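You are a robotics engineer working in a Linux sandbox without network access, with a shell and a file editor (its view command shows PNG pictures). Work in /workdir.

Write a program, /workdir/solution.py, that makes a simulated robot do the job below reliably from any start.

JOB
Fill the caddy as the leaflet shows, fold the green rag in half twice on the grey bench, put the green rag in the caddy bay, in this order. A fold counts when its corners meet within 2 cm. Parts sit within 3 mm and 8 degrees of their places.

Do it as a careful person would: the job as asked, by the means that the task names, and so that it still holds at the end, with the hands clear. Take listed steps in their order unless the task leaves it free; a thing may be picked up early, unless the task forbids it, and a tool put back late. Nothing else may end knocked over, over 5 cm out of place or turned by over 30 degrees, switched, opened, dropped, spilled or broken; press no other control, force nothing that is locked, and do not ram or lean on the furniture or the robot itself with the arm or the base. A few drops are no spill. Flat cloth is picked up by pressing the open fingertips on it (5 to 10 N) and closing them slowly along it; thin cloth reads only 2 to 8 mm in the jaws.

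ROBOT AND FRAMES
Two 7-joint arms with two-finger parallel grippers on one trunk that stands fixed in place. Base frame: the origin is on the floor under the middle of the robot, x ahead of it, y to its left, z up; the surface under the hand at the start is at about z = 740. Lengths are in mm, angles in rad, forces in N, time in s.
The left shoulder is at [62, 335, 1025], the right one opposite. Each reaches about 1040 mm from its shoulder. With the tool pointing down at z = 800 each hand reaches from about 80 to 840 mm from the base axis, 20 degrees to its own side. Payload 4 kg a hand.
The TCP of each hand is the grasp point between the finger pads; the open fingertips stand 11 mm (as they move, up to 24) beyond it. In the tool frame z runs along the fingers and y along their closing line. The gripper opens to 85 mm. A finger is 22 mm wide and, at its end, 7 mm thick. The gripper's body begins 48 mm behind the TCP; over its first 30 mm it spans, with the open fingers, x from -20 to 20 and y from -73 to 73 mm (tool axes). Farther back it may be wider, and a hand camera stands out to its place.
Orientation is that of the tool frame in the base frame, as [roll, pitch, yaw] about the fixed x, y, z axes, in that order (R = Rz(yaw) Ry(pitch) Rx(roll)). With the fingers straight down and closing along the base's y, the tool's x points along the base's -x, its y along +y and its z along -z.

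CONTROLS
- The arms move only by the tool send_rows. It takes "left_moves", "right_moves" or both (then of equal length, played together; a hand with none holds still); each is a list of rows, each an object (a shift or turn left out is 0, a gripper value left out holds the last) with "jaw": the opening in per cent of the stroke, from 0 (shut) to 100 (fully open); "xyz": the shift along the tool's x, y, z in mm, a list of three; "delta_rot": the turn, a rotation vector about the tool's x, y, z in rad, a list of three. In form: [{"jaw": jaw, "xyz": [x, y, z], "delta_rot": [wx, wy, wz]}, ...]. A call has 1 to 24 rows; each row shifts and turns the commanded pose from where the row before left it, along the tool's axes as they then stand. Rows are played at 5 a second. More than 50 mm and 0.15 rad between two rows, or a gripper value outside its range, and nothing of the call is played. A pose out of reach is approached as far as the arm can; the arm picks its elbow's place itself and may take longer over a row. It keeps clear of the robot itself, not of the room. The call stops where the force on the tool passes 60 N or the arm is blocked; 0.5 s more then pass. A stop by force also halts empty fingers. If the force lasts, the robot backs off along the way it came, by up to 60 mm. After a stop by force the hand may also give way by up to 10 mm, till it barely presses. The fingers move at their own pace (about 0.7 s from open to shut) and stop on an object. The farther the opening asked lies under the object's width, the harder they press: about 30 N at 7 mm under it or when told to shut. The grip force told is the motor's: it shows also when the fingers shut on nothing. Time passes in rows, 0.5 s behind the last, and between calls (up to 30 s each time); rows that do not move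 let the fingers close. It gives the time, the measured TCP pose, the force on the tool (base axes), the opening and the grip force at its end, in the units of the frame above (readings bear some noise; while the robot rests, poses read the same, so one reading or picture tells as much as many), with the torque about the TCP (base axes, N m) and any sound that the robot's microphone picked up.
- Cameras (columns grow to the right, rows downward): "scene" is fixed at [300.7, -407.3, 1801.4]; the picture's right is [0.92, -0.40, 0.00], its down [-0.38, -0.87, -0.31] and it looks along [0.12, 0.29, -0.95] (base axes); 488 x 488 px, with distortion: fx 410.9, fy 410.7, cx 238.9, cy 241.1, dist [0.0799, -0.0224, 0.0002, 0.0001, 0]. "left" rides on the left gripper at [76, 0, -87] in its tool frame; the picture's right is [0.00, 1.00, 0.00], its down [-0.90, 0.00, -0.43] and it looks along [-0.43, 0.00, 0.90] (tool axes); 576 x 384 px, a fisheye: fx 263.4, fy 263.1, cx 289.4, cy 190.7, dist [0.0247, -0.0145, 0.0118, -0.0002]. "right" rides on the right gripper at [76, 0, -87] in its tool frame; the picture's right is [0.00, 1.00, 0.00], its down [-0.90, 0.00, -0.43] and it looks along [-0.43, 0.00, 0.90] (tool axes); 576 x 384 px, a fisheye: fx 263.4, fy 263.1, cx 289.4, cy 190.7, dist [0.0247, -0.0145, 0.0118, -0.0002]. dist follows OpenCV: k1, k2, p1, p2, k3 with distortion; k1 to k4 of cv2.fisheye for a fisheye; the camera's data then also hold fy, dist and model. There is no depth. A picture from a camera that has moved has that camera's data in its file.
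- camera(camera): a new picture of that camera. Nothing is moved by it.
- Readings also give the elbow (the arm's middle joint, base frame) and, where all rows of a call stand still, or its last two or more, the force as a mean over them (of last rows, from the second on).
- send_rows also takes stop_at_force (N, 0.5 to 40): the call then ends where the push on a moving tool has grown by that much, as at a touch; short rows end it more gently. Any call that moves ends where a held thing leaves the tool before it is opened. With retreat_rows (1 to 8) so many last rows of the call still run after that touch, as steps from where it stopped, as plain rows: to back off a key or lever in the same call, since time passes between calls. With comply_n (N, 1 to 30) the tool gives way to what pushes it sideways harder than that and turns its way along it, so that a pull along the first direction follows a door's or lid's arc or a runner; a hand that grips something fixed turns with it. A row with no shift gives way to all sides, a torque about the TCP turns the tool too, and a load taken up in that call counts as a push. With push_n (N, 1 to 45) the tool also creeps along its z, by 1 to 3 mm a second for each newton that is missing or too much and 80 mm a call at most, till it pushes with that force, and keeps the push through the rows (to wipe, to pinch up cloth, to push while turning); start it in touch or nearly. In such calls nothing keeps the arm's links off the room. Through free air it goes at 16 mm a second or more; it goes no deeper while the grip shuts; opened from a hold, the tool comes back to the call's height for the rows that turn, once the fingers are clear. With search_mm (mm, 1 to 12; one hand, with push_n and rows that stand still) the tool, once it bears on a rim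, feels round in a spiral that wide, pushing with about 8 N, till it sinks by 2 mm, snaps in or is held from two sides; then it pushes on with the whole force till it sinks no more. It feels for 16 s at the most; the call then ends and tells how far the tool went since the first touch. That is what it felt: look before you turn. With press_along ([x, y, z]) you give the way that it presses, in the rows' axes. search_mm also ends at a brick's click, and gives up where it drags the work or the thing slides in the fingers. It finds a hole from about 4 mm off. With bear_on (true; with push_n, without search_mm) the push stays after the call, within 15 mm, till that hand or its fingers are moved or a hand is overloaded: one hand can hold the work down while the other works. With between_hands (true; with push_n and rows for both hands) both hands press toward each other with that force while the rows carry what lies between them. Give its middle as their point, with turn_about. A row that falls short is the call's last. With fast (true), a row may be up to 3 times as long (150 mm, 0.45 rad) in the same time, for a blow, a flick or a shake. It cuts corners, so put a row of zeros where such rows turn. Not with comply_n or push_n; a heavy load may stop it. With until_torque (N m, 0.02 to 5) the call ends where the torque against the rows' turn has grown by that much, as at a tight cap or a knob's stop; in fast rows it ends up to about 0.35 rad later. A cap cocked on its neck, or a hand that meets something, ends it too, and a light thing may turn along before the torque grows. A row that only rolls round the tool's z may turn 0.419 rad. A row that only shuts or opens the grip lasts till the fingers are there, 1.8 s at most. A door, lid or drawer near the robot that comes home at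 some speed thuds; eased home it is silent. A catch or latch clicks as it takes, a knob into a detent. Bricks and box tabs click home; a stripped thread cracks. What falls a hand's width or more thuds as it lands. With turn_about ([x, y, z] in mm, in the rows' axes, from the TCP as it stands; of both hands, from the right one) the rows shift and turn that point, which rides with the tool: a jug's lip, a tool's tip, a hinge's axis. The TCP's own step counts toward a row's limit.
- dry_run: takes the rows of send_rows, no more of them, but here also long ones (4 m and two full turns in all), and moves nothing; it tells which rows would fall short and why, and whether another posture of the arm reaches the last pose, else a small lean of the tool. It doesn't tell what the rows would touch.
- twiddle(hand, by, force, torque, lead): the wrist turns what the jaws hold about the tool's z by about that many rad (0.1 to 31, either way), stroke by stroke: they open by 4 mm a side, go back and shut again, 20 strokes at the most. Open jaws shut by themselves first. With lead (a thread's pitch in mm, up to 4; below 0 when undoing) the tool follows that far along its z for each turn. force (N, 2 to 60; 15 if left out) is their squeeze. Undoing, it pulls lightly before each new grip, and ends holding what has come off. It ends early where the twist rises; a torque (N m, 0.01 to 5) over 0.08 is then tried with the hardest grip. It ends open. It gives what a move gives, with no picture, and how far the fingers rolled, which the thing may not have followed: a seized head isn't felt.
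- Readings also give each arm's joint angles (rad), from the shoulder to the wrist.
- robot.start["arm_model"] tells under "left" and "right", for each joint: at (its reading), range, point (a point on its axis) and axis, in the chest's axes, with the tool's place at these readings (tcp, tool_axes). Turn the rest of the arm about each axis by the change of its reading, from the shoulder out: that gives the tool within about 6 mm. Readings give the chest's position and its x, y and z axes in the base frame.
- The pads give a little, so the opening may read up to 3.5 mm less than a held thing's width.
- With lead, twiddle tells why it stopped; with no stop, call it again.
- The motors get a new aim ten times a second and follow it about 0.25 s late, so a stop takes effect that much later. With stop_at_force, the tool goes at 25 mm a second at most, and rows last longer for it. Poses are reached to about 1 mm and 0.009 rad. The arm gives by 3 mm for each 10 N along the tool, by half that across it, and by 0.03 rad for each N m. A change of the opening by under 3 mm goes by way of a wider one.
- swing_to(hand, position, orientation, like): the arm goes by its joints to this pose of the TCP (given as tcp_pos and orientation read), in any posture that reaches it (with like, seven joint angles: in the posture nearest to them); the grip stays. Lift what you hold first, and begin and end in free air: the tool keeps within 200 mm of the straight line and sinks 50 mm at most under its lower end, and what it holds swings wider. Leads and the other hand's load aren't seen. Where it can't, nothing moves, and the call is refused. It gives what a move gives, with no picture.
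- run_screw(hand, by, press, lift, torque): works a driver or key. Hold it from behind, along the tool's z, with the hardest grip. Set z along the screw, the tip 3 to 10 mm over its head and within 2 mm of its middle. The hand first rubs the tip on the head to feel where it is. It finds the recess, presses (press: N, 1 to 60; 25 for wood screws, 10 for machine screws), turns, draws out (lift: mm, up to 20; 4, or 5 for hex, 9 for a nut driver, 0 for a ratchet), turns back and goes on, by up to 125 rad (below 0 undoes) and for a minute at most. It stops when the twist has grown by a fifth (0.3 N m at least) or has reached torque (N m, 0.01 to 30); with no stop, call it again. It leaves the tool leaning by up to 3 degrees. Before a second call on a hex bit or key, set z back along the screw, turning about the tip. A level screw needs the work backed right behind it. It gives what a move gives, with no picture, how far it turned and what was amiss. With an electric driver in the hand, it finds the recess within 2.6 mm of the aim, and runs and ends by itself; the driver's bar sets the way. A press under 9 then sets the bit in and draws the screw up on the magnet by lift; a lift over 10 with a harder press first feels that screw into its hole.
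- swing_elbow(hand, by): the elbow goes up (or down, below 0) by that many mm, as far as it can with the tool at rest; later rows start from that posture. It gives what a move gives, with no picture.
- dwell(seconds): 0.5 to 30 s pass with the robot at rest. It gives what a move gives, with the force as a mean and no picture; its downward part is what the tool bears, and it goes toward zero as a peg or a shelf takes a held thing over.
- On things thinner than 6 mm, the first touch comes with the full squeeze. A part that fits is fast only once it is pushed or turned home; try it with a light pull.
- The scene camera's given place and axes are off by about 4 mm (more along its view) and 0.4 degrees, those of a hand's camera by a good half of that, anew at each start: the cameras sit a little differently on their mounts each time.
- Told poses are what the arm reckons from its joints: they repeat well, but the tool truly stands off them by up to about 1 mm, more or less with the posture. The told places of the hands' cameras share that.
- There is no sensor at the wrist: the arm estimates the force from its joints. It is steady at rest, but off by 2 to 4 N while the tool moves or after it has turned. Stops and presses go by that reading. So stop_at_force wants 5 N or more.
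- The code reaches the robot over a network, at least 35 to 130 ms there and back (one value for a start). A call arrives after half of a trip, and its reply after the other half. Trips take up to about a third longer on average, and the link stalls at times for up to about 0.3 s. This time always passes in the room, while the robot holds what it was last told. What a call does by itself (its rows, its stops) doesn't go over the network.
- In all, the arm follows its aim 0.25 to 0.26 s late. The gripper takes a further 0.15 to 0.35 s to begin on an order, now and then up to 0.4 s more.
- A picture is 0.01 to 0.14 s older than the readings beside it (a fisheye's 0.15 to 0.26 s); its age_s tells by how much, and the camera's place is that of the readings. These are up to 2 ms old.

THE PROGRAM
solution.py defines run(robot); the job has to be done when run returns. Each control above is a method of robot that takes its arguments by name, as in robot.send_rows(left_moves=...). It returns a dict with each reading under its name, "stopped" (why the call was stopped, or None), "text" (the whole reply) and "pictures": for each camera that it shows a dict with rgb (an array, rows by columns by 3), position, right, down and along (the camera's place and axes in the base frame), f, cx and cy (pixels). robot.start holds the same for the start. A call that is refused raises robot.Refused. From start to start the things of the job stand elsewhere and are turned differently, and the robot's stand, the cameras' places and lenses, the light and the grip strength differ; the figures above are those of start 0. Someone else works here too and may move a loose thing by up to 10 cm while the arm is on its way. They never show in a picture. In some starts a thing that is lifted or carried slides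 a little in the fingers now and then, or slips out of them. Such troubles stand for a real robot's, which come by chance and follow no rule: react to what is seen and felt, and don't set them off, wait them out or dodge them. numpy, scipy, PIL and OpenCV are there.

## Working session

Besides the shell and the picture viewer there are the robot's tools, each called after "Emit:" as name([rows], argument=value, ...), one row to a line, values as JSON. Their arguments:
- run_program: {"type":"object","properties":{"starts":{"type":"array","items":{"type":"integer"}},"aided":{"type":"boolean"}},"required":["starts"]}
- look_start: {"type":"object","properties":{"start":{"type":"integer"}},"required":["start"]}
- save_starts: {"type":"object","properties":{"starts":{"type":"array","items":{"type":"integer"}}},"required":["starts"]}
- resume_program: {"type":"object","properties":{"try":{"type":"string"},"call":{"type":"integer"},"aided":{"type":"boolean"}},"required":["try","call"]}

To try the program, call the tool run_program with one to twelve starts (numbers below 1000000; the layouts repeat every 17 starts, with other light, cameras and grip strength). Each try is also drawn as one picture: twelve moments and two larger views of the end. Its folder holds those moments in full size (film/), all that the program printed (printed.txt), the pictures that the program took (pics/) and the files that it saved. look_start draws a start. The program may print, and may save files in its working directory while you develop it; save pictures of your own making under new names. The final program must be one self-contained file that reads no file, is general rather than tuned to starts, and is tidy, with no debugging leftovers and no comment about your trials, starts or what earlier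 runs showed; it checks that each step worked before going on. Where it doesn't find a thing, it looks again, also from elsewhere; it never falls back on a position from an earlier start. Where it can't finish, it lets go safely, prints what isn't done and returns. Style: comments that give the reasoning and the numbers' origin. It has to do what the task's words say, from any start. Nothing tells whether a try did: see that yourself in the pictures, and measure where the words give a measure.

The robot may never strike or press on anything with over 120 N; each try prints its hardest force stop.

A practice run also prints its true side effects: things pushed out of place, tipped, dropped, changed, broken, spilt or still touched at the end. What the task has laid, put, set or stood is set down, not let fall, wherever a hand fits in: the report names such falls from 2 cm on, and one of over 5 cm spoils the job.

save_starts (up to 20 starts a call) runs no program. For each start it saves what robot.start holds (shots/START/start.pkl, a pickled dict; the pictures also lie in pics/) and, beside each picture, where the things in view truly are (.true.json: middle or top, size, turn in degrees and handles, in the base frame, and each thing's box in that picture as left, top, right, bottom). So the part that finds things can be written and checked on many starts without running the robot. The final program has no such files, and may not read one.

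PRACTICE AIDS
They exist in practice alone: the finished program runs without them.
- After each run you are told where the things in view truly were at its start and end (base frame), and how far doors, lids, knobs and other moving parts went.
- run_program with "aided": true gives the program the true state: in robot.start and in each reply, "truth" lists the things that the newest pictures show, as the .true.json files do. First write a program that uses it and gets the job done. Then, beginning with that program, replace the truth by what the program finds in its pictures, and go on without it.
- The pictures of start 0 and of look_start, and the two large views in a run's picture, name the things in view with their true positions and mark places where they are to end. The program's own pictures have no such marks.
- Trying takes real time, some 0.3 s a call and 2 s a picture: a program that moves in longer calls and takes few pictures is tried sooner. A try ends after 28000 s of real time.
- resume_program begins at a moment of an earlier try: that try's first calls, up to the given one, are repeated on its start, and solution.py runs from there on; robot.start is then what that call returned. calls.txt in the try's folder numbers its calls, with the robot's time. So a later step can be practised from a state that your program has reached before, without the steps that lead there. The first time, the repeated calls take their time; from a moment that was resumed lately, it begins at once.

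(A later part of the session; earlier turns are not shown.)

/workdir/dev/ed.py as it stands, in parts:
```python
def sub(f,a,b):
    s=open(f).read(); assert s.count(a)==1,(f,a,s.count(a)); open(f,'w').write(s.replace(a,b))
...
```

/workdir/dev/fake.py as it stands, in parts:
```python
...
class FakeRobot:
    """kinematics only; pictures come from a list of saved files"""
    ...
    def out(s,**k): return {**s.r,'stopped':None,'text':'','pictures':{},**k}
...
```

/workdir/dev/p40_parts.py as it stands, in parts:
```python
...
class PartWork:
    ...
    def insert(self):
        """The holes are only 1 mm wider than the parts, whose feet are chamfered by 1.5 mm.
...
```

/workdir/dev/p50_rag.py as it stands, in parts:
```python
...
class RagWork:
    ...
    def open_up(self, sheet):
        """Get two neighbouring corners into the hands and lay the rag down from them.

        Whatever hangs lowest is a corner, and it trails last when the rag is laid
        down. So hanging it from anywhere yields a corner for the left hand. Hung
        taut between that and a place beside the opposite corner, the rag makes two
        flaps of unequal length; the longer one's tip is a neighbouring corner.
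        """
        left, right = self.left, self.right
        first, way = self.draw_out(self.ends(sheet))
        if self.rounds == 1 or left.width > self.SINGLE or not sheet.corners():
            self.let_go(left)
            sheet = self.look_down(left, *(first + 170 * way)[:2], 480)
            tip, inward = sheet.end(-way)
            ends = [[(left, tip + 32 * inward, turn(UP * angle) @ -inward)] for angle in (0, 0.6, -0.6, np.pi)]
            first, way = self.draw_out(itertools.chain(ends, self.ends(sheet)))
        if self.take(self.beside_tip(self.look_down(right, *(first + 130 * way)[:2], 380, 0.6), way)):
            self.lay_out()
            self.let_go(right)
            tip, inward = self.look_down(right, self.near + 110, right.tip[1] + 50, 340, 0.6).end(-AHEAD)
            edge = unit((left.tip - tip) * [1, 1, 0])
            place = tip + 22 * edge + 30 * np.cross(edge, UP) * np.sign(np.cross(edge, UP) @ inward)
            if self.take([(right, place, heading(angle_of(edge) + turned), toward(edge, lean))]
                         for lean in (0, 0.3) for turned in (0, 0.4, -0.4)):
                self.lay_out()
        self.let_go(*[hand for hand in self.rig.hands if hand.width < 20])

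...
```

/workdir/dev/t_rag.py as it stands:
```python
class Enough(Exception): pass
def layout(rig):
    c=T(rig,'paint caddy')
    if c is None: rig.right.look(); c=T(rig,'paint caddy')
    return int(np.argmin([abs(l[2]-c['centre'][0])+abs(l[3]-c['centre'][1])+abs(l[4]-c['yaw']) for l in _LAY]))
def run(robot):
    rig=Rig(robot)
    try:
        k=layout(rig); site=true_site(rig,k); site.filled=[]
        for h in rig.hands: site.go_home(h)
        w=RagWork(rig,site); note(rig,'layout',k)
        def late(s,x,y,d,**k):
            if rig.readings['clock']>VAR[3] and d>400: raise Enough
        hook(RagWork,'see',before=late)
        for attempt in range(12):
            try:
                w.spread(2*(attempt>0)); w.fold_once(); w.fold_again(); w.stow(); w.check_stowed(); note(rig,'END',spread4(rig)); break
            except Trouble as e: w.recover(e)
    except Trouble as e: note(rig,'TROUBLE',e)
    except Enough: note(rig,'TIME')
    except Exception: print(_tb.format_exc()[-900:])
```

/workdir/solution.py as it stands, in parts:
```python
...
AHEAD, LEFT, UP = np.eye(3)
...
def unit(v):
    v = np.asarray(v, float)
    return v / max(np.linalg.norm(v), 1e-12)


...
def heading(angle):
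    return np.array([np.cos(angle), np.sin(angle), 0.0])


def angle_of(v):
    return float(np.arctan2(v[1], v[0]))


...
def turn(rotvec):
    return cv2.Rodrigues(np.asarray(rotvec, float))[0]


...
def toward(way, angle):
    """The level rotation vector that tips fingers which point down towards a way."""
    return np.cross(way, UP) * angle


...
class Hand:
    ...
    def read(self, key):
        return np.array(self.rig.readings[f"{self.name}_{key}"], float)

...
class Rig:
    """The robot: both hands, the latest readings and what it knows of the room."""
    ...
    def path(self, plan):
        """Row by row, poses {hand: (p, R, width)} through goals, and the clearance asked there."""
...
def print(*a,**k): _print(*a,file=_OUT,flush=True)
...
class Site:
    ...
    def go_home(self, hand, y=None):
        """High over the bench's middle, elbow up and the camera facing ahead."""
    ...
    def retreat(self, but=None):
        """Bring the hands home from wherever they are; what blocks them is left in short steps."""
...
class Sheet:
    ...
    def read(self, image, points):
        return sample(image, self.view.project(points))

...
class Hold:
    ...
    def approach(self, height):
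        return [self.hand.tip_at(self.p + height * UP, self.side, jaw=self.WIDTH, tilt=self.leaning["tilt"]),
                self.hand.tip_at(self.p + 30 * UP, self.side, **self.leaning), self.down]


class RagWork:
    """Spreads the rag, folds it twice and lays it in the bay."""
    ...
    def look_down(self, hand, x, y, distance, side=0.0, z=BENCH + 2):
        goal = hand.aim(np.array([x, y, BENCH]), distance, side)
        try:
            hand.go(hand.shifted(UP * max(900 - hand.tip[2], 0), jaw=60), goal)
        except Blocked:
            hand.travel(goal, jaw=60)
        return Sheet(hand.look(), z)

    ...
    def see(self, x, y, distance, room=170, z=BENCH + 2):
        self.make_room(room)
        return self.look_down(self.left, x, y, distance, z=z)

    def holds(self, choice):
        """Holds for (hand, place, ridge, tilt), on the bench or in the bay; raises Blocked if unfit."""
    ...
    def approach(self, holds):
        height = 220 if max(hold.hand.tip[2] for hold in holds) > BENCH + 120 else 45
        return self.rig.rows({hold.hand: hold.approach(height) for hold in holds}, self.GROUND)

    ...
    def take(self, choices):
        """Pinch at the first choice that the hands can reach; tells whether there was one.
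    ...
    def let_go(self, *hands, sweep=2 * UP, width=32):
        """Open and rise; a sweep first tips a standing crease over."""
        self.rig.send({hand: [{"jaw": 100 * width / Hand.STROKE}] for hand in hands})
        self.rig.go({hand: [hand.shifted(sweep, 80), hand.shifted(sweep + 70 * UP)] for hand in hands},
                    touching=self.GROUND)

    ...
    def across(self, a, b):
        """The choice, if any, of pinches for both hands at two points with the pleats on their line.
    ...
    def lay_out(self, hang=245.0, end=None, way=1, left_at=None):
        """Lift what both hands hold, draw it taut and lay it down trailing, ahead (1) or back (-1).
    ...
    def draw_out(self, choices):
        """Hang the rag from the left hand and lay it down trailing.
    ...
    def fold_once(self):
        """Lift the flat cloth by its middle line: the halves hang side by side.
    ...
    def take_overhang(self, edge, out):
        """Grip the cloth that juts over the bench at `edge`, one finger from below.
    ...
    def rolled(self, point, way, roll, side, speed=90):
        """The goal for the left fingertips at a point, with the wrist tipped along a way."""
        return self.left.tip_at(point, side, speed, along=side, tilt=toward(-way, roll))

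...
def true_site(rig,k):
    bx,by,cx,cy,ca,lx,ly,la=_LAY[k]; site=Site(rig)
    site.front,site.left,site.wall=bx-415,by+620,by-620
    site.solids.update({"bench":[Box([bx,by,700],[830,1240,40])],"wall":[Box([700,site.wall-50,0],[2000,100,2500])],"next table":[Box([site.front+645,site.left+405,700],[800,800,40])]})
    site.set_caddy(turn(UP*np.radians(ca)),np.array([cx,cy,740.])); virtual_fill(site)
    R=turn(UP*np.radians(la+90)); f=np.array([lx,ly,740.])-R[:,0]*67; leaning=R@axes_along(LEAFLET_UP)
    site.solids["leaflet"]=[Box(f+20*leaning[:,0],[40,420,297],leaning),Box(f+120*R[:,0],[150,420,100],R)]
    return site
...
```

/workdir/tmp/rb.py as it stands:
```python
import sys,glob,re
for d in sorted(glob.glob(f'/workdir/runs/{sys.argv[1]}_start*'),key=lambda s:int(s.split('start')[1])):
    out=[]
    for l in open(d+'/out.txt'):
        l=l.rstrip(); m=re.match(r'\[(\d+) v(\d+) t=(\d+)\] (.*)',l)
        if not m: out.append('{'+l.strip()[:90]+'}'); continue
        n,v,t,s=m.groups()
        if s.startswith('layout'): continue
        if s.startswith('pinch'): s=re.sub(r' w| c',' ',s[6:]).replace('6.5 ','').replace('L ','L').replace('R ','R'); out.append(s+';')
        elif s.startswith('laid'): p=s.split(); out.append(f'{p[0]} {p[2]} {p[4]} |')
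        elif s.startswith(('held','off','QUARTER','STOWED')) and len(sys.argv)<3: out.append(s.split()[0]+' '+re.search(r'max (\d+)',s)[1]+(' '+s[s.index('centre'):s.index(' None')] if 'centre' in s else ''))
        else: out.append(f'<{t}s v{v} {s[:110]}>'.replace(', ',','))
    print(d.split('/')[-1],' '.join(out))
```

```bash
cd /workdir/dev; export OMP_NUM_THREADS=1; cat > ../tmp/geo.py <<'E'
import sys,os; sys.path.insert(0,'/workdir/dev')
import fake, numpy as np, glob
os.chdir('/workdir/tmp/fk'); ns={}
exec(compile(open('/workdir/solution.py').read(),'/workdir/solution.py','exec'),ns)
g=globals(); g.update({k:v for k,v in ns.items() if k not in('print',)})
ns['Sheet']=lambda *a: None
for k in map(int,sys.argv[1].split(',')):
    rb=fake.FakeRobot(ns,k,glob.glob('/workdir/runs/051_start10/v008*')); rig=Rig(rb); site=true_site(rig,k); w=RagWork(rig,site); L,R=rig.hands; out=[]
    for h in rig.hands: site.go_home(h)
    def step(name,f):
        try: r=f(); out.append(name+('' if r is None or r is True else f'={r}'))
        except Trouble as e: out.append(f'{name}!!{str(e)[-28:]}'); site.retreat()
    step('see',lambda: w.see(w.near+155,w.mid,510))
    fw=w.draw_out([[(L,np.array([w.near+150,w.mid,740]),heading(0.5))]]); first,way=fw; w.let_go(L)
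    step('look',lambda: w.look_down(L,*(first+170*way)[:2],480))
    step('draw',lambda: bool(w.draw_out([[(L,first+52*way,-way)]])))
    step('lookR',lambda: w.look_down(R,*(first+130*way)[:2],380,0.6))
    step('R',lambda: w.take([[(R,first+105*way+45*np.cross(way,UP),way)]]))
    step('tri',lambda: w.lay_out()); w.let_go(R)
    step('lookR',lambda: w.look_down(R,w.near+110,R.tip[1]+50,340,0.6))
    for dy in (60,143,220):
        tip=L.tip*[1,1,0]+[-225,-dy,740]; edge=unit((L.tip-tip)*[1,1,0]); place=tip+22*edge+30*np.cross(edge,UP); ok=''
        for lean in (0,.3):
            for t in (0,.4,-.4):
                try: h=w.holds([(R,place,heading(angle_of(edge)+t),toward(edge,lean))]); w.approach(h); ok+='1'
                except Blocked: ok+='0'
        out.append(ok)
    tip=L.tip*[1,1,0]+[-225,-143,740]; edge=unit((L.tip-tip)*[1,1,0]); place=tip+22*edge+30*np.cross(edge,UP)
    step('apex',lambda: w.take([(R,place,heading(angle_of(edge)+t),toward(edge,lean))] for lean in (0,.3) for t in (0,.4,-.4)))
    step('lay',lambda: w.lay_out()); w.let_go(L,R); w.see(w.near+155,w.mid,510)
    step('mid',lambda: w.take(w.across(np.array([w.near+160,w.mid+128,740]),np.array([w.near+160,w.mid-128,740]))))
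    step('f1',lambda: w.fold_once()); step('half',lambda: w.see(site.front+140,w.high-100,300,room=600))
    x=max(site.front+60,275)-24+148-62
    step('over',lambda: w.take_overhang(np.array([x,w.high+25,740]),LEFT))
    gl=w.rolled(np.array([x,w.high+36,850]),LEFT,0,L.side); out.append(f'lean {gl.R[0,2]:.2f}')
    print(k,*out,flush=True)
E
cd ..; (python3 tmp/geo.py 0,1,2,3,4,5,6,7 > tmp/g1.txt 2>&1 &) ; python3 tmp/geo.py 8,9,10,11,12,13,14,15,16 2>&1 | tail -12; sleep 3; cat tmp/g1.txt | tail -12
```

```text
8 see look draw lookR R tri lookR 100000 111111 111111 apex lay mid f1 half over lean 0.00
9 see look draw lookR R tri lookR 110000 111111 111111 apex lay mid f1 half over lean 0.00
10 see look draw lookR R tri lookR 000000 111111 111111 apex lay mid f1 half over lean 0.00
11 see look draw lookR R tri lookR 010000 111111 111111 apex lay mid f1 half over lean 0.00
12 see look draw lookR R tri lookR 010000 111111 111111 apex lay mid f1 half over lean 0.00
13 see look draw lookR R tri lookR 010000 111111 111111 apex lay mid f1 half over lean 0.00
14 see look draw lookR R tri lookR 101000 111111 111111 apex lay mid f1 half over lean 0.00
15 see look draw lookR R tri lookR 001000 111111 111111 apex lay mid f1 half over lean 0.00
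16 see look draw lookR R tri lookR 000000 111111 111111 apex lay mid f1 half over lean 0.00
0 see look draw lookR R tri lookR 010000 111111 111111 apex lay mid f1 half over lean 0.00
1 see look draw lookR R tri lookR 010000 111111 111111 apex lay mid f1 half over lean 0.00
2 see look draw lookR R tri lookR 010000 110111 111111 apex lay mid f1 half over lean 0.00
3 see look draw lookR R tri lookR 000000 111111 111111 apex lay mid f1 half over lean 0.00
4 see look draw lookR R tri lookR 000000 110111 111111 apex lay mid f1 half over lean 0.00
5 see look draw lookR R tri lookR 100000 111111 111111 apex lay mid f1 half over lean 0.00
6 see look draw lookR R tri lookR 010000 111111 111111 apex lay mid f1 half over lean 0.00
7 see look draw lookR R tri lookR 110000 111111 111111 apex lay mid f1 half over lean 0.00
```

```bash
cd /workdir/dev; python3 - <<'E'
from ed import sub
sub('p50_rag.py','''            if self.take([(right, place, heading(angle_of(edge) + turned), toward(edge, lean))]
                         for lean in (0, 0.3) for turned in (0, 0.4, -0.4)):
''','''            ridges = [(turn(UP * angle) @ edge, lean) for angle, lean in ((0, 0), (0.4, 0), (0.8, 0.3), (1.3, 0.3))]
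            if self.take([(right, place, ridge, toward(ridge, lean))] for ridge, lean in ridges):
''')
E
./var.sh "[5,0,6,470]" p30_sight.py p35_things.py p38_site.py p50_rag.py dbg_rag.py t_site.py t_rag.py; python3 -m py_compile ../solution.py
```

```text
(no output)
```

Emit:
run_program(starts=[0,1,3,5,6,7,8,10,11,12,13,14], aided=true)

```text
start 0: the program ran to its end; ended at 479 s after 225 calls; force stops 0; side effects: none; picture: runs/053_start0/film.png
truly, at the start (base frame, mm): paint caddy middle [492.0, -81.0, 757.0], turned -95.0 degrees; orange dropper bottle middle [410.0, -421.0, 787.0], turned -20.0 degrees; brown dropper bottle middle [363.0, -315.0, 779.0], turned 171.0 degrees; grey dropper bottle middle [343.0, -450.0, 779.0], turned -26.0 degrees; yellow pigment jar middle [598.0, -497.0, 761.0], turned -53.0 degrees; white rinsing cup middle [408.0, -501.0, 772.0], turned 14.0 degrees; red stippling brush middle [460.0, -385.0, 818.0], turned -90.0 degrees; green rag middle [520.0, 229.0, 759.0], its own corners [[514.0, 293.0, 763.0], [443.0, 257.0, 745.0], [611.0, 113.0, 741.0], [623.0, 260.0, 741.0]], 35% lying open; grey bench top [725.0, -20.0, 740.0], turned -90.0 degrees; caddy bay top [487.0, -143.0, 746.0], turned -95.0 degrees; bottle board middle [465.0, -385.0, 753.0], turned -90.0 degrees; paint caddy leaflet middle [811.0, -142.0, 873.0], turned -83.0 degrees
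truly, at the end (base frame, mm): paint caddy middle [492.0, -81.0, 757.0], turned -95.0 degrees; orange dropper bottle middle [410.0, -421.0, 787.0], turned -20.0 degrees; brown dropper bottle middle [363.0, -315.0, 779.0], turned 171.0 degrees; grey dropper bottle middle [343.0, -450.0, 779.0], turned -26.0 degrees; yellow pigment jar middle [598.0, -497.0, 761.0], turned -53.0 degrees; white rinsing cup middle [408.0, -501.0, 772.0], turned 14.0 degrees; red stippling brush middle [460.0, -385.0, 818.0], turned -90.0 degrees; green rag middle [435.0, -126.0, 763.0], its own corners [[400.0, -178.0, 751.0], [395.0, -208.0, 751.0], [454.0, -59.0, 747.0], [345.0, -65.0, 741.0]], 29% lying open; grey bench top [725.0, -20.0, 740.0], turned -90.0 degrees; caddy bay top [487.0, -143.0, 746.0], turned -95.0 degrees; bottle board middle [465.0, -385.0, 753.0], turned -90.0 degrees

start 1: the program ran to its end; ended at 501 s after 214 calls; force stops 0; side effects: none; picture: runs/053_start1/film.png
truly, at the start (base frame, mm): paint caddy middle [553.0, -85.0, 757.0], turned 72.0 degrees; orange dropper bottle middle [379.0, -378.0, 779.0], turned -81.0 degrees; brown dropper bottle middle [452.0, -418.0, 787.0], turned -132.0 degrees; grey dropper bottle middle [611.0, -415.0, 779.0], turned 62.0 degrees; yellow pigment jar middle [672.0, -418.0, 761.0], turned -35.0 degrees; white rinsing cup middle [604.0, -330.0, 768.0], turned 23.0 degrees; red stippling brush middle [487.0, -417.0, 818.0], turned -97.0 degrees; green rag middle [531.0, 202.0, 760.0], its own corners [[538.0, 252.0, 741.0], [454.0, 192.0, 741.0], [600.0, 253.0, 761.0], [632.0, 218.0, 741.0]], 21% lying open; grey bench top [775.0, -70.0, 740.0], turned -90.0 degrees; caddy bay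 top [572.0, -26.0, 746.0], turned 72.0 degrees; bottle board middle [492.0, -418.0, 753.0], turned -97.0 degrees; paint caddy leaflet middle [873.0, -187.0, 873.0], turned -80.0 degrees
truly, at the end (base frame, mm): paint caddy middle [553.0, -85.0, 757.0], turned 72.0 degrees; orange dropper bottle middle [379.0, -378.0, 779.0], turned -81.0 degrees; brown dropper bottle middle [452.0, -418.0, 787.0], turned -132.0 degrees; grey dropper bottle middle [611.0, -415.0, 779.0], turned 62.0 degrees; yellow pigment jar middle [672.0, -418.0, 761.0], turned -35.0 degrees; white rinsing cup middle [604.0, -330.0, 768.0], turned 23.0 degrees; red stippling brush middle [487.0, -417.0, 818.0], turned -97.0 degrees; green rag middle [444.0, 515.0, 744.0], its own corners [[513.0, 429.0, 741.0], [518.0, 460.0, 744.0], [509.0, 496.0, 747.0], [474.0, 607.0, 708.0]], 28% lying open; grey bench top [775.0, -70.0, 740.0], turned -90.0 degrees; caddy bay top [572.0, -26.0, 746.0], turned 72.0 degrees; bottle board middle [492.0, -418.0, 753.0], turned -97.0 degrees

start 3: the program ran to its end; ended at 559 s after 240 calls; force stops 0; side effects: none; picture: runs/053_start3/film.png
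truly, at the start (base frame, mm): paint caddy middle [438.0, -218.0, 757.0], turned 102.0 degrees; orange dropper bottle middle [605.0, -649.0, 779.0], turned -97.0 degrees; brown dropper bottle middle [558.0, -640.0, 779.0], turned 130.0 degrees; grey dropper bottle middle [295.0, -559.0, 779.0], turned -57.0 degrees; yellow pigment jar middle [430.0, -565.0, 769.0], turned -8.0 degrees; white rinsing cup middle [289.0, -496.0, 768.0], turned 7.0 degrees; red stippling brush middle [438.0, -521.0, 818.0], turned -87.0 degrees; green rag middle [492.0, 45.0, 761.0], its own corners [[470.0, 107.0, 741.0], [407.0, 51.0, 743.0], [452.0, 25.0, 779.0], [575.0, 111.0, 741.0]], 24% lying open; grey bench top [675.0, -170.0, 740.0], turned -90.0 degrees; caddy bay top [425.0, -158.0, 746.0], turned 102.0 degrees; bottle board middle [443.0, -521.0, 753.0], turned -87.0 degrees; paint caddy leaflet middle [762.0, -254.0, 873.0], turned -90.0 degrees
truly, at the end (base frame, mm): paint caddy middle [438.0, -218.0, 757.0], turned 102.0 degrees; orange dropper bottle middle [605.0, -649.0, 779.0], turned -97.0 degrees; brown dropper bottle middle [558.0, -640.0, 779.0], turned 130.0 degrees; grey dropper bottle middle [295.0, -559.0, 779.0], turned -57.0 degrees; yellow pigment jar middle [430.0, -565.0, 769.0], turned -8.0 degrees; white rinsing cup middle [289.0, -496.0, 768.0], turned 7.0 degrees; red stippling brush middle [438.0, -521.0, 818.0], turned -87.0 degrees; green rag middle [546.0, 187.0, 745.0], its own corners [[560.0, 334.0, 741.0], [571.0, 119.0, 760.0], [443.0, 23.0, 741.0], [415.0, 298.0, 753.0]], 69% lying open; grey bench top [675.0, -170.0, 740.0], turned -90.0 degrees; caddy bay top [425.0, -158.0, 746.0], turned 102.0 degrees; orange t-shirt middle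 [872.0, 328.0, 784.0], its own corners (two of the hem, then the upper outer ends) [[778.0, 320.0, 743.0], [882.0, 347.0, 742.0], [791.0, 199.0, 752.0], [803.0, 388.0, 741.0]], the middle of its top edge [982.0, 296.0, 745.0], 12% lying open; rusty roadside barrier middle [605.0, 663.0, 752.0], turned -86.0 degrees; paint caddy leaflet middle [762.0, -254.0, 873.0], turned -90.0 degrees; orange pigment tin middle [725.0, 693.0, 749.0], turned -100.0 degrees

start 5: the program ran to its end; ended at 524 s after 236 calls; force stops 0; side effects: none; picture: runs/053_start5/film.png
truly, at the start (base frame, mm): paint caddy middle [495.0, -194.0, 757.0], turned 78.0 degrees; orange dropper bottle middle [393.0, -491.0, 779.0], turned -88.0 degrees; brown dropper bottle middle [427.0, -538.0, 779.0], turned -67.0 degrees; grey dropper bottle middle [628.0, -422.0, 779.0], turned 55.0 degrees; yellow pigment jar middle [418.0, -622.0, 761.0], turned 23.0 degrees; white rinsing cup middle [444.0, -706.0, 768.0], turned 161.0 degrees; red stippling brush middle [572.0, -613.0, 818.0], turned -90.0 degrees; green rag middle [534.0, 106.0, 768.0], its own corners [[560.0, 150.0, 744.0], [464.0, 121.0, 741.0], [493.0, 109.0, 788.0], [656.0, 127.0, 741.0]], 21% lying open; caddy bay top [508.0, -134.0, 746.0], turned 78.0 degrees; bottle board middle [577.0, -613.0, 753.0], turned -90.0 degrees
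truly, at the end (base frame, mm): paint caddy middle [495.0, -194.0, 757.0], turned 78.0 degrees; orange dropper bottle middle [393.0, -491.0, 779.0], turned -88.0 degrees; brown dropper bottle middle [427.0, -538.0, 779.0], turned -67.0 degrees; grey dropper bottle middle [628.0, -422.0, 779.0], turned 55.0 degrees; yellow pigment jar middle [418.0, -622.0, 761.0], turned 23.0 degrees; white rinsing cup middle [444.0, -706.0, 768.0], turned 161.0 degrees; red stippling brush middle [572.0, -613.0, 818.0], turned -90.0 degrees; green rag middle [591.0, 209.0, 745.0], its own corners [[629.0, 119.0, 742.0], [465.0, 64.0, 741.0], [444.0, 301.0, 754.0], [653.0, 315.0, 750.0]], 66% lying open; caddy bay top [508.0, -134.0, 746.0], turned 78.0 degrees; orange t-shirt middle [972.0, 328.0, 784.0], its own corners (two of the hem, then the upper outer ends) [[878.0, 319.0, 743.0], [982.0, 347.0, 742.0], [891.0, 199.0, 752.0], [903.0, 387.0, 741.0]], the middle of its top edge [1082.0, 295.0, 745.0], 12% lying open; rusty roadside barrier middle [705.0, 663.0, 752.0], turned -86.0 degrees; paint caddy leaflet middle [813.0, -254.0, 873.0], turned -79.0 degrees; orange pigment tin middle [825.0, 692.0, 749.0], turned -100.0 degrees

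start 6: the program ran to its end; ended at 531 s after 230 calls; force stops 0; side effects: none; picture: runs/053_start6/film.png
truly, at the start (base frame, mm): paint caddy middle [551.0, -118.0, 757.0], turned -97.0 degrees; orange dropper bottle middle [419.0, -465.0, 779.0], turned 145.0 degrees; brown dropper bottle middle [411.0, -411.0, 779.0], turned 22.0 degrees; grey dropper bottle middle [506.0, -519.0, 787.0], turned -104.0 degrees; yellow pigment jar middle [585.0, -365.0, 769.0], turned 100.0 degrees; white rinsing cup middle [637.0, -498.0, 768.0], turned -93.0 degrees; red stippling brush middle [519.0, -432.0, 818.0], turned -94.0 degrees; green rag middle [518.0, 212.0, 764.0], its own corners [[528.0, 263.0, 741.0], [433.0, 227.0, 743.0], [498.0, 241.0, 809.0], [627.0, 235.0, 741.0]], 24% lying open; grey bench top [775.0, -70.0, 740.0], turned -90.0 degrees; caddy bay top [543.0, -180.0, 746.0], turned -97.0 degrees; bottle board middle [524.0, -432.0, 753.0], turned -94.0 degrees; paint caddy leaflet middle [847.0, -185.0, 873.0], turned -100.0 degrees
truly, at the end (base frame, mm): paint caddy middle [551.0, -118.0, 757.0], turned -97.0 degrees; orange dropper bottle middle [419.0, -465.0, 779.0], turned 145.0 degrees; brown dropper bottle middle [411.0, -411.0, 779.0], turned 22.0 degrees; grey dropper bottle middle [506.0, -519.0, 787.0], turned -104.0 degrees; yellow pigment jar middle [585.0, -365.0, 769.0], turned 100.0 degrees; white rinsing cup middle [637.0, -498.0, 768.0], turned -93.0 degrees; red stippling brush middle [519.0, -432.0, 818.0], turned -94.0 degrees; green rag middle [678.0, 260.0, 754.0], its own corners [[727.0, 150.0, 748.0], [716.0, 138.0, 744.0], [572.0, 353.0, 741.0], [722.0, 319.0, 747.0]], 31% lying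 open; grey bench top [775.0, -70.0, 740.0], turned -90.0 degrees; caddy bay top [543.0, -180.0, 746.0], turned -97.0 degrees; orange t-shirt middle [972.0, 428.0, 784.0], its own corners (two of the hem, then the upper outer ends) [[878.0, 420.0, 743.0], [982.0, 447.0, 742.0], [891.0, 299.0, 752.0], [903.0, 488.0, 741.0]], the middle of its top edge [1082.0, 396.0, 745.0], 12% lying open; rusty roadside barrier middle [705.0, 763.0, 752.0], turned -86.0 degrees; paint caddy leaflet middle [847.0, -185.0, 873.0], turned -100.0 degrees

start 7: the program ran to its end; ended at 487 s after 202 calls; force stops 0; side effects: none; picture: runs/053_start7/film.png
truly, at the start (base frame, mm): paint caddy middle [503.0, -161.0, 757.0], turned 74.0 degrees; orange dropper bottle middle [356.0, -534.0, 779.0], turned 50.0 degrees; brown dropper bottle middle [344.0, -604.0, 779.0], turned 17.0 degrees; grey dropper bottle middle [403.0, -435.0, 779.0], turned -105.0 degrees; yellow pigment jar middle [446.0, -609.0, 761.0], turned 75.0 degrees; white rinsing cup middle [340.0, -421.0, 768.0], turned -22.0 degrees; red stippling brush middle [507.0, -474.0, 818.0], turned -86.0 degrees; green rag middle [503.0, 131.0, 761.0], its own corners [[513.0, 172.0, 741.0], [409.0, 126.0, 749.0], [466.0, 164.0, 791.0], [602.0, 200.0, 742.0]], 22% lying open; grey bench top [725.0, -120.0, 740.0], turned -90.0 degrees; caddy bay top [520.0, -102.0, 746.0], turned 74.0 degrees; bottle board middle [512.0, -474.0, 753.0], turned -86.0 degrees
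truly, at the end (base frame, mm): paint caddy middle [503.0, -161.0, 757.0], turned 74.0 degrees; orange dropper bottle middle [356.0, -534.0, 779.0], turned 50.0 degrees; brown dropper bottle middle [344.0, -604.0, 779.0], turned 17.0 degrees; grey dropper bottle middle [403.0, -435.0, 779.0], turned -105.0 degrees; yellow pigment jar middle [446.0, -609.0, 761.0], turned 75.0 degrees; white rinsing cup middle [340.0, -421.0, 768.0], turned -22.0 degrees; red stippling brush middle [507.0, -474.0, 818.0], turned -86.0 degrees; green rag middle [533.0, 271.0, 745.0], its own corners [[589.0, 338.0, 757.0], [611.0, 135.0, 743.0], [391.0, 140.0, 741.0], [467.0, 319.0, 743.0]], 66% lying open; grey bench top [725.0, -120.0, 740.0], turned -90.0 degrees; caddy bay top [520.0, -102.0, 746.0], turned 74.0 degrees; orange t-shirt middle [922.0, 378.0, 784.0], its own corners (two of the hem, then the upper outer ends) [[828.0, 370.0, 743.0], [932.0, 397.0, 742.0], [841.0, 249.0, 752.0], [853.0, 438.0, 741.0]], the middle of its top edge [1032.0, 346.0, 745.0], 12% lying open; rusty roadside barrier middle [655.0, 713.0, 752.0], turned -86.0 degrees; orange pigment tin middle [775.0, 743.0, 749.0], turned -100.0 degrees; paint caddy leaflet middle [818.0, -218.0, 873.0], turned -100.0 degrees

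start 8: the program ran to its end; ended at 481 s after 207 calls; force stops 0; side effects: none; picture: runs/053_start8/film.png
truly, at the start (base frame, mm): paint caddy middle [525.0, -154.0, 757.0], turned 66.0 degrees; orange dropper bottle middle [616.0, -393.0, 779.0], turned -40.0 degrees; brown dropper bottle middle [591.0, -543.0, 779.0], turned -94.0 degrees; grey dropper bottle middle [652.0, -538.0, 779.0], turned 79.0 degrees; yellow pigment jar middle [547.0, -405.0, 769.0], turned -11.0 degrees; white rinsing cup middle [428.0, -530.0, 774.0], turned 101.0 degrees; red stippling brush middle [500.0, -488.0, 818.0], turned -90.0 degrees; green rag middle [505.0, 169.0, 763.0], its own corners [[521.0, 202.0, 741.0], [424.0, 175.0, 741.0], [454.0, 184.0, 781.0], [628.0, 207.0, 741.0]], 20% lying open; grey bench top [775.0, -120.0, 740.0], turned -90.0 degrees; caddy bay top [550.0, -97.0, 746.0], turned 66.0 degrees; bottle board middle [505.0, -488.0, 753.0], turned -90.0 degrees; paint caddy leaflet middle [852.0, -236.0, 873.0], turned -95.0 degrees
truly, at the end (base frame, mm): paint caddy middle [525.0, -154.0, 757.0], turned 66.0 degrees; orange dropper bottle middle [616.0, -393.0, 779.0], turned -40.0 degrees; brown dropper bottle middle [591.0, -543.0, 779.0], turned -94.0 degrees; grey dropper bottle middle [652.0, -538.0, 779.0], turned 79.0 degrees; yellow pigment jar middle [547.0, -405.0, 769.0], turned -11.0 degrees; white rinsing cup middle [428.0, -530.0, 774.0], turned 101.0 degrees; red stippling brush middle [500.0, -488.0, 818.0], turned -90.0 degrees; green rag middle [603.0, 258.0, 750.0], its own corners [[618.0, 169.0, 765.0], [461.0, 142.0, 741.0], [531.0, 269.0, 766.0], [668.0, 399.0, 762.0]], 46% lying open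; grey bench top [775.0, -120.0, 740.0], turned -90.0 degrees; caddy bay top [550.0, -97.0, 746.0], turned 66.0 degrees; orange t-shirt middle [972.0, 378.0, 784.0], its own corners (two of the hem, then the upper outer ends) [[878.0, 370.0, 743.0], [982.0, 397.0, 742.0], [891.0, 249.0, 752.0], [903.0, 438.0, 741.0]], the middle of its top edge [1082.0, 346.0, 745.0], 12% lying open; rusty roadside barrier middle [705.0, 713.0, 752.0], turned -86.0 degrees; orange pigment tin middle [825.0, 743.0, 749.0], turned -100.0 degrees; paint caddy leaflet middle [852.0, -236.0, 873.0], turned -95.0 degrees

start 10: the program ran to its end; ended at 502 s after 204 calls; force stops 0; side effects: none; picture: runs/053_start10/film.png
truly, at the start (base frame, mm): paint caddy middle [469.0, -215.0, 757.0], turned -79.0 degrees; orange dropper bottle middle [382.0, -634.0, 787.0], turned -115.0 degrees; brown dropper bottle middle [538.0, -566.0, 779.0], turned 158.0 degrees; grey dropper bottle middle [296.0, -470.0, 779.0], turned 39.0 degrees; yellow pigment jar middle [440.0, -551.0, 769.0], turned 130.0 degrees; white rinsing cup middle [345.0, -707.0, 772.0], turned -6.0 degrees; red stippling brush middle [416.0, -593.0, 818.0], turned -93.0 degrees; green rag middle [450.0, 39.0, 764.0], its own corners [[456.0, 72.0, 741.0], [363.0, 25.0, 741.0], [389.0, 52.0, 790.0], [538.0, 79.0, 741.0]], 19% lying open; grey bench top [675.0, -220.0, 740.0], turned -90.0 degrees; caddy bay top [481.0, -276.0, 746.0], turned -79.0 degrees; bottle board middle [421.0, -593.0, 753.0], turned -93.0 degrees; paint caddy leaflet middle [762.0, -331.0, 873.0], turned -86.0 degrees
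truly, at the end (base frame, mm): paint caddy middle [469.0, -215.0, 757.0], turned -79.0 degrees; orange dropper bottle middle [382.0, -634.0, 787.0], turned -115.0 degrees; brown dropper bottle middle [538.0, -566.0, 779.0], turned 158.0 degrees; grey dropper bottle middle [296.0, -470.0, 779.0], turned 39.0 degrees; yellow pigment jar middle [440.0, -551.0, 769.0], turned 130.0 degrees; white rinsing cup middle [345.0, -707.0, 772.0], turned -6.0 degrees; red stippling brush middle [416.0, -593.0, 818.0], turned -93.0 degrees; green rag middle [517.0, 199.0, 743.0], its own corners [[594.0, 49.0, 744.0], [589.0, 337.0, 743.0], [383.0, 351.0, 741.0], [386.0, 59.0, 752.0]], 82% lying open; grey bench top [675.0, -220.0, 740.0], turned -90.0 degrees; caddy bay top [481.0, -276.0, 746.0], turned -79.0 degrees; orange t-shirt middle [872.0, 278.0, 784.0], its own corners (two of the hem, then the upper outer ends) [[778.0, 270.0, 743.0], [882.0, 297.0, 742.0], [791.0, 149.0, 752.0], [803.0, 338.0, 741.0]], the middle of its top edge [982.0, 246.0, 745.0], 12% lying open; rusty roadside barrier middle [605.0, 613.0, 752.0], turned -86.0 degrees; orange pigment tin middle [725.0, 643.0, 749.0], turned -100.0 degrees; paint caddy leaflet middle [762.0, -331.0, 873.0], turned -86.0 degrees

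start 11: the program ran to its end; ended at 526 s after 221 calls; force stops 0; side effects: none; picture: runs/053_start11/film.png
truly, at the start (base frame, mm): paint caddy middle [535.0, -97.0, 757.0], turned -99.0 degrees; orange dropper bottle middle [681.0, -437.0, 779.0], turned 11.0 degrees; brown dropper bottle middle [653.0, -518.0, 779.0], turned 106.0 degrees; grey dropper bottle middle [386.0, -511.0, 779.0], turned 7.0 degrees; yellow pigment jar middle [423.0, -411.0, 761.0], turned 65.0 degrees; white rinsing cup middle [413.0, -589.0, 768.0], turned 54.0 degrees; red stippling brush middle [537.0, -488.0, 818.0], turned -87.0 degrees; green rag middle [552.0, 155.0, 762.0], its own corners [[527.0, 211.0, 759.0], [487.0, 166.0, 741.0], [561.0, 141.0, 794.0], [658.0, 171.0, 741.0]], 24% lying open; grey bench top [775.0, -120.0, 740.0], turned -90.0 degrees; caddy bay top [525.0, -158.0, 746.0], turned -99.0 degrees; bottle board middle [542.0, -488.0, 753.0], turned -87.0 degrees
truly, at the end (base frame, mm): paint caddy middle [535.0, -97.0, 757.0], turned -99.0 degrees; orange dropper bottle middle [681.0, -437.0, 779.0], turned 11.0 degrees; brown dropper bottle middle [653.0, -518.0, 779.0], turned 106.0 degrees; grey dropper bottle middle [386.0, -511.0, 779.0], turned 7.0 degrees; yellow pigment jar middle [423.0, -411.0, 761.0], turned 65.0 degrees; white rinsing cup middle [413.0, -589.0, 768.0], turned 54.0 degrees; red stippling brush middle [537.0, -488.0, 818.0], turned -87.0 degrees; green rag middle [516.0, -156.0, 751.0], its own corners [[431.0, -205.0, 748.0], [432.0, -197.0, 747.0], [445.0, -225.0, 748.0], [432.0, -207.0, 754.0]], 28% lying open; grey bench top [775.0, -120.0, 740.0], turned -90.0 degrees; caddy bay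 top [525.0, -158.0, 746.0], turned -99.0 degrees; bottle board middle [542.0, -488.0, 753.0], turned -87.0 degrees; paint caddy leaflet middle [825.0, -234.0, 873.0], turned -91.0 degrees

start 12: the program ran to its end; ended at 490 s after 203 calls; force stops 0; side effects: none; picture: runs/053_start12/film.png
truly, at the start (base frame, mm): paint caddy middle [489.0, -94.0, 757.0], turned 72.0 degrees; orange dropper bottle middle [444.0, -558.0, 779.0], turned -46.0 degrees; brown dropper bottle middle [427.0, -359.0, 787.0], turned 166.0 degrees; grey dropper bottle middle [579.0, -421.0, 752.0], turned -98.0 degrees; yellow pigment jar middle [354.0, -342.0, 761.0], turned -113.0 degrees; white rinsing cup middle [654.0, -600.0, 768.0], turned 24.0 degrees; red stippling brush middle [469.0, -410.0, 818.0], turned -94.0 degrees; green rag middle [503.0, 232.0, 765.0], its own corners [[511.0, 268.0, 762.0], [406.0, 253.0, 744.0], [456.0, 277.0, 788.0], [608.0, 265.0, 741.0]], 21% lying open; grey bench top [725.0, -70.0, 740.0], turned -90.0 degrees; caddy bay top [508.0, -35.0, 746.0], turned 72.0 degrees; bottle board middle [474.0, -410.0, 753.0], turned -94.0 degrees; paint caddy leaflet middle [779.0, -157.0, 873.0], turned -92.0 degrees
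truly, at the end (base frame, mm): paint caddy middle [489.0, -94.0, 757.0], turned 72.0 degrees; orange dropper bottle middle [444.0, -558.0, 779.0], turned -46.0 degrees; brown dropper bottle middle [427.0, -359.0, 787.0], turned 166.0 degrees; grey dropper bottle middle [579.0, -421.0, 752.0], turned -98.0 degrees; yellow pigment jar middle [354.0, -342.0, 761.0], turned -113.0 degrees; white rinsing cup middle [654.0, -600.0, 768.0], turned 24.0 degrees; red stippling brush middle [469.0, -410.0, 818.0], turned -94.0 degrees; green rag middle [535.0, 334.0, 742.0], its own corners [[616.0, 188.0, 742.0], [396.0, 189.0, 741.0], [401.0, 482.0, 743.0], [616.0, 475.0, 743.0]], 88% lying open; grey bench top [725.0, -70.0, 740.0], turned -90.0 degrees; caddy bay top [508.0, -35.0, 746.0], turned 72.0 degrees; orange t-shirt middle [922.0, 428.0, 784.0], its own corners (two of the hem, then the upper outer ends) [[828.0, 420.0, 743.0], [932.0, 447.0, 742.0], [841.0, 299.0, 752.0], [853.0, 488.0, 741.0]], the middle of its top edge [1032.0, 396.0, 745.0], 12% lying open; rusty roadside barrier middle [655.0, 763.0, 752.0], turned -86.0 degrees; orange pigment tin middle [775.0, 793.0, 749.0], turned -100.0 degrees; paint caddy leaflet middle [779.0, -157.0, 873.0], turned -92.0 degrees

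start 13: the program ran to its end; ended at 569 s after 246 calls; force stops 0; side effects: none; picture: runs/053_start13/film.png
truly, at the start (base frame, mm): paint caddy middle [386.0, -133.0, 757.0], turned 111.0 degrees; orange dropper bottle middle [480.0, -621.0, 779.0], turned -28.0 degrees; brown dropper bottle middle [489.0, -397.0, 779.0], turned -45.0 degrees; grey dropper bottle middle [247.0, -416.0, 779.0], turned -87.0 degrees; yellow pigment jar middle [370.0, -505.0, 769.0], turned -92.0 degrees; white rinsing cup middle [522.0, -494.0, 768.0], turned 79.0 degrees; red stippling brush middle [350.0, -447.0, 818.0], turned -94.0 degrees; green rag middle [415.0, 176.0, 764.0], its own corners [[432.0, 210.0, 741.0], [338.0, 187.0, 741.0], [344.0, 195.0, 778.0], [511.0, 211.0, 741.0]], 19% lying open; grey bench top [625.0, -70.0, 740.0], turned -90.0 degrees; caddy bay top [364.0, -74.0, 746.0], turned 111.0 degrees; bottle board middle [355.0, -448.0, 753.0], turned -94.0 degrees; paint caddy leaflet middle [710.0, -179.0, 873.0], turned -76.0 degrees
truly, at the end (base frame, mm): paint caddy middle [386.0, -133.0, 757.0], turned 111.0 degrees; orange dropper bottle middle [480.0, -621.0, 779.0], turned -28.0 degrees; brown dropper bottle middle [489.0, -397.0, 779.0], turned -45.0 degrees; grey dropper bottle middle [247.0, -416.0, 779.0], turned -87.0 degrees; yellow pigment jar middle [370.0, -505.0, 769.0], turned -92.0 degrees; white rinsing cup middle [522.0, -494.0, 768.0], turned 79.0 degrees; red stippling brush middle [350.0, -447.0, 818.0], turned -94.0 degrees; green rag middle [362.0, -81.0, 751.0], its own corners [[316.0, -168.0, 747.0], [320.0, -160.0, 749.0], [320.0, -167.0, 771.0], [329.0, -162.0, 748.0]], 27% lying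 open; grey bench top [625.0, -70.0, 740.0], turned -90.0 degrees; caddy bay top [364.0, -74.0, 746.0], turned 111.0 degrees; bottle board middle [355.0, -448.0, 753.0], turned -94.0 degrees; paint caddy leaflet middle [710.0, -179.0, 873.0], turned -76.0 degrees

start 14: the program ran to its end; ended at 564 s after 240 calls; force stops 0; side effects: none; picture: runs/053_start14/film.png
truly, at the start (base frame, mm): paint caddy middle [512.0, -195.0, 757.0], turned -91.0 degrees; orange dropper bottle middle [613.0, -446.0, 779.0], turned 31.0 degrees; brown dropper bottle middle [634.0, -731.0, 779.0], turned 31.0 degrees; grey dropper bottle middle [658.0, -603.0, 779.0], turned -88.0 degrees; yellow pigment jar middle [422.0, -461.0, 761.0], turned -178.0 degrees; white rinsing cup middle [502.0, -713.0, 768.0], turned -146.0 degrees; red stippling brush middle [510.0, -535.0, 818.0], turned -90.0 degrees; green rag middle [501.0, 127.0, 763.0], its own corners [[530.0, 158.0, 741.0], [412.0, 128.0, 741.0], [480.0, 184.0, 763.0], [598.0, 123.0, 741.0]], 21% lying open; grey bench top [775.0, -170.0, 740.0], turned -90.0 degrees; caddy bay top [511.0, -257.0, 746.0], turned -91.0 degrees; bottle board middle [515.0, -535.0, 753.0], turned -90.0 degrees
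truly, at the end (base frame, mm): paint caddy middle [512.0, -195.0, 757.0], turned -91.0 degrees; orange dropper bottle middle [613.0, -446.0, 779.0], turned 31.0 degrees; brown dropper bottle middle [634.0, -731.0, 779.0], turned 31.0 degrees; grey dropper bottle middle [658.0, -603.0, 779.0], turned -88.0 degrees; yellow pigment jar middle [422.0, -461.0, 761.0], turned -178.0 degrees; white rinsing cup middle [502.0, -713.0, 768.0], turned -146.0 degrees; red stippling brush middle [510.0, -535.0, 818.0], turned -90.0 degrees; green rag middle [610.0, 178.0, 747.0], its own corners [[486.0, 36.0, 752.0], [541.0, 269.0, 741.0], [640.0, 324.0, 759.0], [627.0, 111.0, 765.0]], 60% lying open; grey bench top [775.0, -170.0, 740.0], turned -90.0 degrees; caddy bay top [511.0, -257.0, 746.0], turned -91.0 degrees; orange t-shirt middle [972.0, 328.0, 784.0], its own corners (two of the hem, then the upper outer ends) [[878.0, 319.0, 743.0], [982.0, 347.0, 742.0], [891.0, 199.0, 752.0], [903.0, 387.0, 741.0]], the middle of its top edge [1082.0, 295.0, 745.0], 12% lying open; rusty roadside barrier middle [705.0, 663.0, 752.0], turned -86.0 degrees; orange pigment tin middle [825.0, 692.0, 749.0], turned -100.0 degrees; paint caddy leaflet middle [857.0, -284.0, 873.0], turned -96.0 degrees
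```

```bash
cd /workdir; python3 tmp/rb.py 053 | cut -c1-1100
```

```text
053_start0 <21s v1 OPEN> L2.9 1@46; L2.5 3@39; R3.6 0@97; laid 181 0.3 | R2.5 1@35; laid 352 0.45 | L2.5 3@57 R2.5 0@21; laid 213 0.78 | L2.5 3@62 R0.0 2@67; 8 R3.2 2@50; <224s v6 FOLD1 1.6 [126,104,-31,-53]> laid 225 0.44 | <250s v7 HALF top-bottom [[2,3],[15,8]] z [-18,1,2,-8] [289.8 143.2   0.9]> held 18 off 15 QUARTER 15 <286s v9 BAY 122 12.3> STOWED 160 centre [-51.6  16.8  17. ] {trying again: the rag is not all in the bay} <320s v11 OPEN> {trying again: the hand finds no place to take the rag} <334s v12 OPEN> {trying again: the hand finds no place to take the rag} <348s v13 OPEN> {trying again: the hand finds no place to take the rag} <363s v14 OPEN> {trying again: the hand finds no place to take the rag} <378s v15 OPEN> {trying again: the hand finds no place to take the rag} <393s v16 OPEN> {trying again: the hand finds no place to take the rag} <407s v17 OPEN> {trying again: the hand finds no place to take the rag} <422s v18 OPEN> {trying again: the hand finds no place to take the rag} <437s v19 OPEN> {trying again: the hand finds no place to take the rag} <453s v20 OPEN> {t
053_start1 <21s v1 OPEN> L6.4 1@34; L3.6 3@52; R2.4 1@33; laid 208 0.26 | R5.2 3@58; laid 96 0.33 | <157s v5 OPEN> L2.4 1@19; R2.4 0@75; laid 248 0.5 | R2.4 2@45; laid 191 0.51 | <267s v8 OPEN> L2.4 3@36; R1.2 2@84; 8 R2.4 2@82; laid 306 0.52 | R2.4 0@41; laid 220 0.76 | L2.4 2@22 R2.4 1@25; laid 260 0.82 | L2.4 2@48 R2.4 1@63; <443s v12 FOLD1 1.6 [128,125,-39,-54]> laid 230 0.46 | <470s v13 HALF top-bottom [[5,22],[-36,11]] z [1,6,-24,-15] [299.6 146.2   0.9]> held 178 off 182 {trying again: the folded rag measures 153 by 145 mm} <501s v15 TIME>
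053_start3 <24s v1 OPEN> L3.6 2@43; L2.4 2@38; R1.6 1@31; laid 258 0.64 | R2.4 0@36; laid 360 0.42 | <156s v5 OPEN> L3.2 0@46; L3.6 2@18; R3.2 3@81; laid 265 0.35 | R2.4 1@34; laid 225 0.62 | <296s v9 OPEN> L3.2 2@36; L5.2 0@26; R2.4 1@61; laid 229 0.47 | R2.4 3@29; laid 199 0.29 | <431s v13 OPEN> L2.4 2@41; L2.4 0@46; R2.4 2@88; laid 297 0.62 | R2.4 1@33; laid 237 0.67 | <559s v16 TIME>
053_start5 <24s v1 OPEN> L2.0 2@25; L2.4 0@43; R2.4 2@76; laid 277 0.65 | R2.4 3@33; laid 217 0.76 | L2.4 1@28 R2.4 2@25; laid 254 0.8 | L2.4 1@55 R2.0 2@59; <213s v6 FOLD1 1.6 [124,111,-49,-53]> laid 235 0.47 | <238s v7 HALF top-bottom [[20,-25],[14,11]] z [-33,-13,4,1] [292.3 148.    0.9]> held 144 off 144 {trying again: the folded rag measures 168 by 151 mm} <276s v10 OPEN> L2.0 3@17; R0.0 3@68; 8 R0.0 3@57; 9.5 R2.4 3@46; laid 320 0.48 | R2.7 0@23; laid 200 0.41 | <397s v13 OPEN> L13.6 1@47; L4.4 3@26; R2.4 1@92; laid 279 0.46 | R2.4 0@27; laid 146 0.63 | <524s v16 TIME>
053_start6 <22s v1 OPEN> L4.0 1@47; L0.0 3@44; 8 L2.4 3@40; R1.9 0@20; laid 224 0.71 | L2.4 2@25 R1.9 1@51; laid 203 0.73 | L2.4 3@24 R2.4 0@26; laid 259 0.79 | L2.4 2@22 R2.9 1@26; laid 262 0.79 | L2.4 3@23 R2.4 0@26; laid 262 0.8 | L1.9 3@30 R2.4 0@47; <314s v9 FOLD1 1.6 [129,90,-26,-33]> laid 221 0.48 | {trying again: the first fold came out 289 by 162 mm} L1.9 3@101 R0@80; laid 179 0.5 | <400s v12 OPEN> L4.0 0@64; L4.0 2@42; R3.6 0@69; laid 164 0.28 | R2.4 0@92; laid 150 0.28 | <530s v15 TIME>
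053_start7 <22s v1 OPEN> L11.9 2@51; L1.9 3@39; R2.4 2@69; laid 192 0.4 | R2.4 2@26; laid 254 0.68 | L2.4 0@29 R2.4 1@24; laid 262 0.81 | L2.4 0@63 R2.4 1@56; <221s v6 FOLD1 1.6 [126,125,-53,-54]> laid 243 0.48 | {trying again: the first fold came out 271 by 144 mm} <264s v8 OPEN> L1.6 1@36; {!117 STOP stopped in row 23 (left hand): the held thing left the tool; the commanded pose } {trying again: stopped in row 23 (left hand): the held thing left the tool; the commanded p} <295s v9 OPEN> L4.1 2@16; L1.1 3@19; 8 L2.4 3@27; R1.9 2@21; laid 268 0.53 | R2.7 2@32; laid 190 0.53 | L2.4 0@38 R2.4 1@25; laid 225 0.63 | <487s v13 TIME>
053_start8 <21s v1 OPEN> L4.5 2@7; L2.1 0@21; R2.1 2@67; {trying again: the way is blocked by the other arm} <130s v4 OPEN> L6.6 1@21; L2.1 3@40; R1.8 2@30; laid 290 0.61 | R2.4 0@38; laid 199 0.45 | <268s v8 OPEN> L0.0 1@44; 8 L2.4 1@40; R2.4 3@72; laid 310 0.43 | R2.4 2@34; laid 205 0.41 | <381s v11 OPEN> L2.4 3@40; R2.4 0@76; laid 331 0.46 | R2.1 0@52; laid 191 0.44 | <481s v13 TIME>
053_start10 <19s v1 OPEN> L4.0 2@35; L4.8 0@38; R2.9 2@42; laid 200 0.43 | R2.5 2@72; laid 184 0.34 | <166s v5 OPEN> L2.9 2@31; L3.6 0@31; R3.2 1@65; laid 263 0.57 | R2.5 3@26; laid 191 0.42 | <317s v9 OPEN> L2.1 2@36; R5.1 0@19; laid 232 0.28 | R2.1 0@56; laid 327 0.47 | L3.6 2@63 R2.5 3@27; laid 199 0.65 | L2.5 1@22 R2.5 0@32; laid 231 0.78 | <502s v13 TIME>
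053_start11 <25s v1 OPEN> L4.1 1@21; L3.2 0@28; R3.2 2@12; laid 139 0.31 | {!50 ['right hand out of reach, : row 11 (row 11: the arm would meet the other arm; short b} R2.0 1@36; laid 230 0.4 | <165s v5 OPEN> L2.8 1@18; L2.4 3@34; R2.0 0@80; laid 289 0.54 | R2.4 2@43; laid 207 0.63 | L2.4 0@26 R2.4 1@25; laid 252 0.78 | L2.4 3@24 R2.4 2@25; laid 257 0.79 | L2.4 0@26 R2.4 1@40; laid 239 0.79 | L2.4 0@60 R2.4 1@44; <444s v12 FOLD1 1.7 [143,126,-30,-56]> laid 236 0.45 | <470s v13 HALF top-bottom [[-19,-6],[5,-9]] z [2,1,4,-11] [301.1 149.7   0.9]> held 21 off 20 QUARTER 20 <506s v15 BAY 136 3.2> STOWED 31 centre [-9.3  2.2  5. ] QUARTER 31 <526s v16 END max 31 x [-4,-3,10,-3] y [4,12,-16,2] z [8,7,8,14]>
053_start12 <21s v1 OPEN> L3.5 2@20; L3.5 0@24; R1.5 2@54; laid 245 0.4 | R2.0 0@46; laid 132 0.27 | <163s v5 OPEN> L3.2 0@11; L2.5 2@34; R2.5 1@36; laid 190 0.66 | R2.0 0@104; laid 287 0.34 | <307s v9 OPEN> L2.5 3@40; R2.0 1@20; laid 176 0.55 | R2.0 0@44; laid 212 0.57 | L2.5 2@34 R2.5 1@15; laid 237 0.71 | L2.5 3@26 R2.5 0@24; laid 245 0.8 | <490s v13 TIME>
053_start13 <20s v1 OPEN> L6.0 2@32; L3.2 0@36; R3.7 2@45; laid 220 0.46 | R7.1 2@31; laid 279 0.36 | <163s v5 OPEN> L3.7 2@27; L3.2 0@41; R3.9 1@55; laid 217 0.25 | R3.7 3@89; laid 103 0.36 | <306s v9 OPEN> L2.8 0@37; L2.3 2@35; R7.6 1@51; laid 173 0.35 | R2.3 3@33; laid 211 0.75 | L2.3 1@22 R2.3 0@29; laid 251 0.8 | L2.3 1@58 R2.3 0@59; <489s v14 FOLD1 1.6 [124,108,-51,-53]> laid 239 0.47 | <515s v15 HALF top-bottom [[9,-4],[5,-8]] z [14,11,-9,10] [296.7 144.4   0.9]> held 24 off 23 QUARTER 23 <552s v17 BAY 138 4.8> STOWED 14 centre [-1.8 -5.9  5. ] QUARTER 14 <569s v18 END max 14 x [-5,-1,-1,8] y [-4,4,-3,2] z [7,9,31,8]>
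053_start14 <20s v1 OPEN> L4.0 2@29; L2.4 3@45; R1.6 2@88; laid 263 0.51 | L2.4 2@27 R2.4 1@30; laid 240 0.63 | <178s v6 OPEN> L1.6 1@47; R2.4 3@60; laid 294 0.59 | <256s v9 OPEN> L3.2 2@37; L2.4 0@47; R4.8 1@54; laid 219 0.33 | R3.2 1@70; laid 324 0.42 | L3.2 0@57 R2.4 3@3; laid 232 0.45 | <438s v14 OPEN> L2.8 0@36; L2.4 2@39; R2.4 0@48; laid 332 0.38 | R2.0 3@24; laid 185 0.58 | <564s v17 TIME>
```

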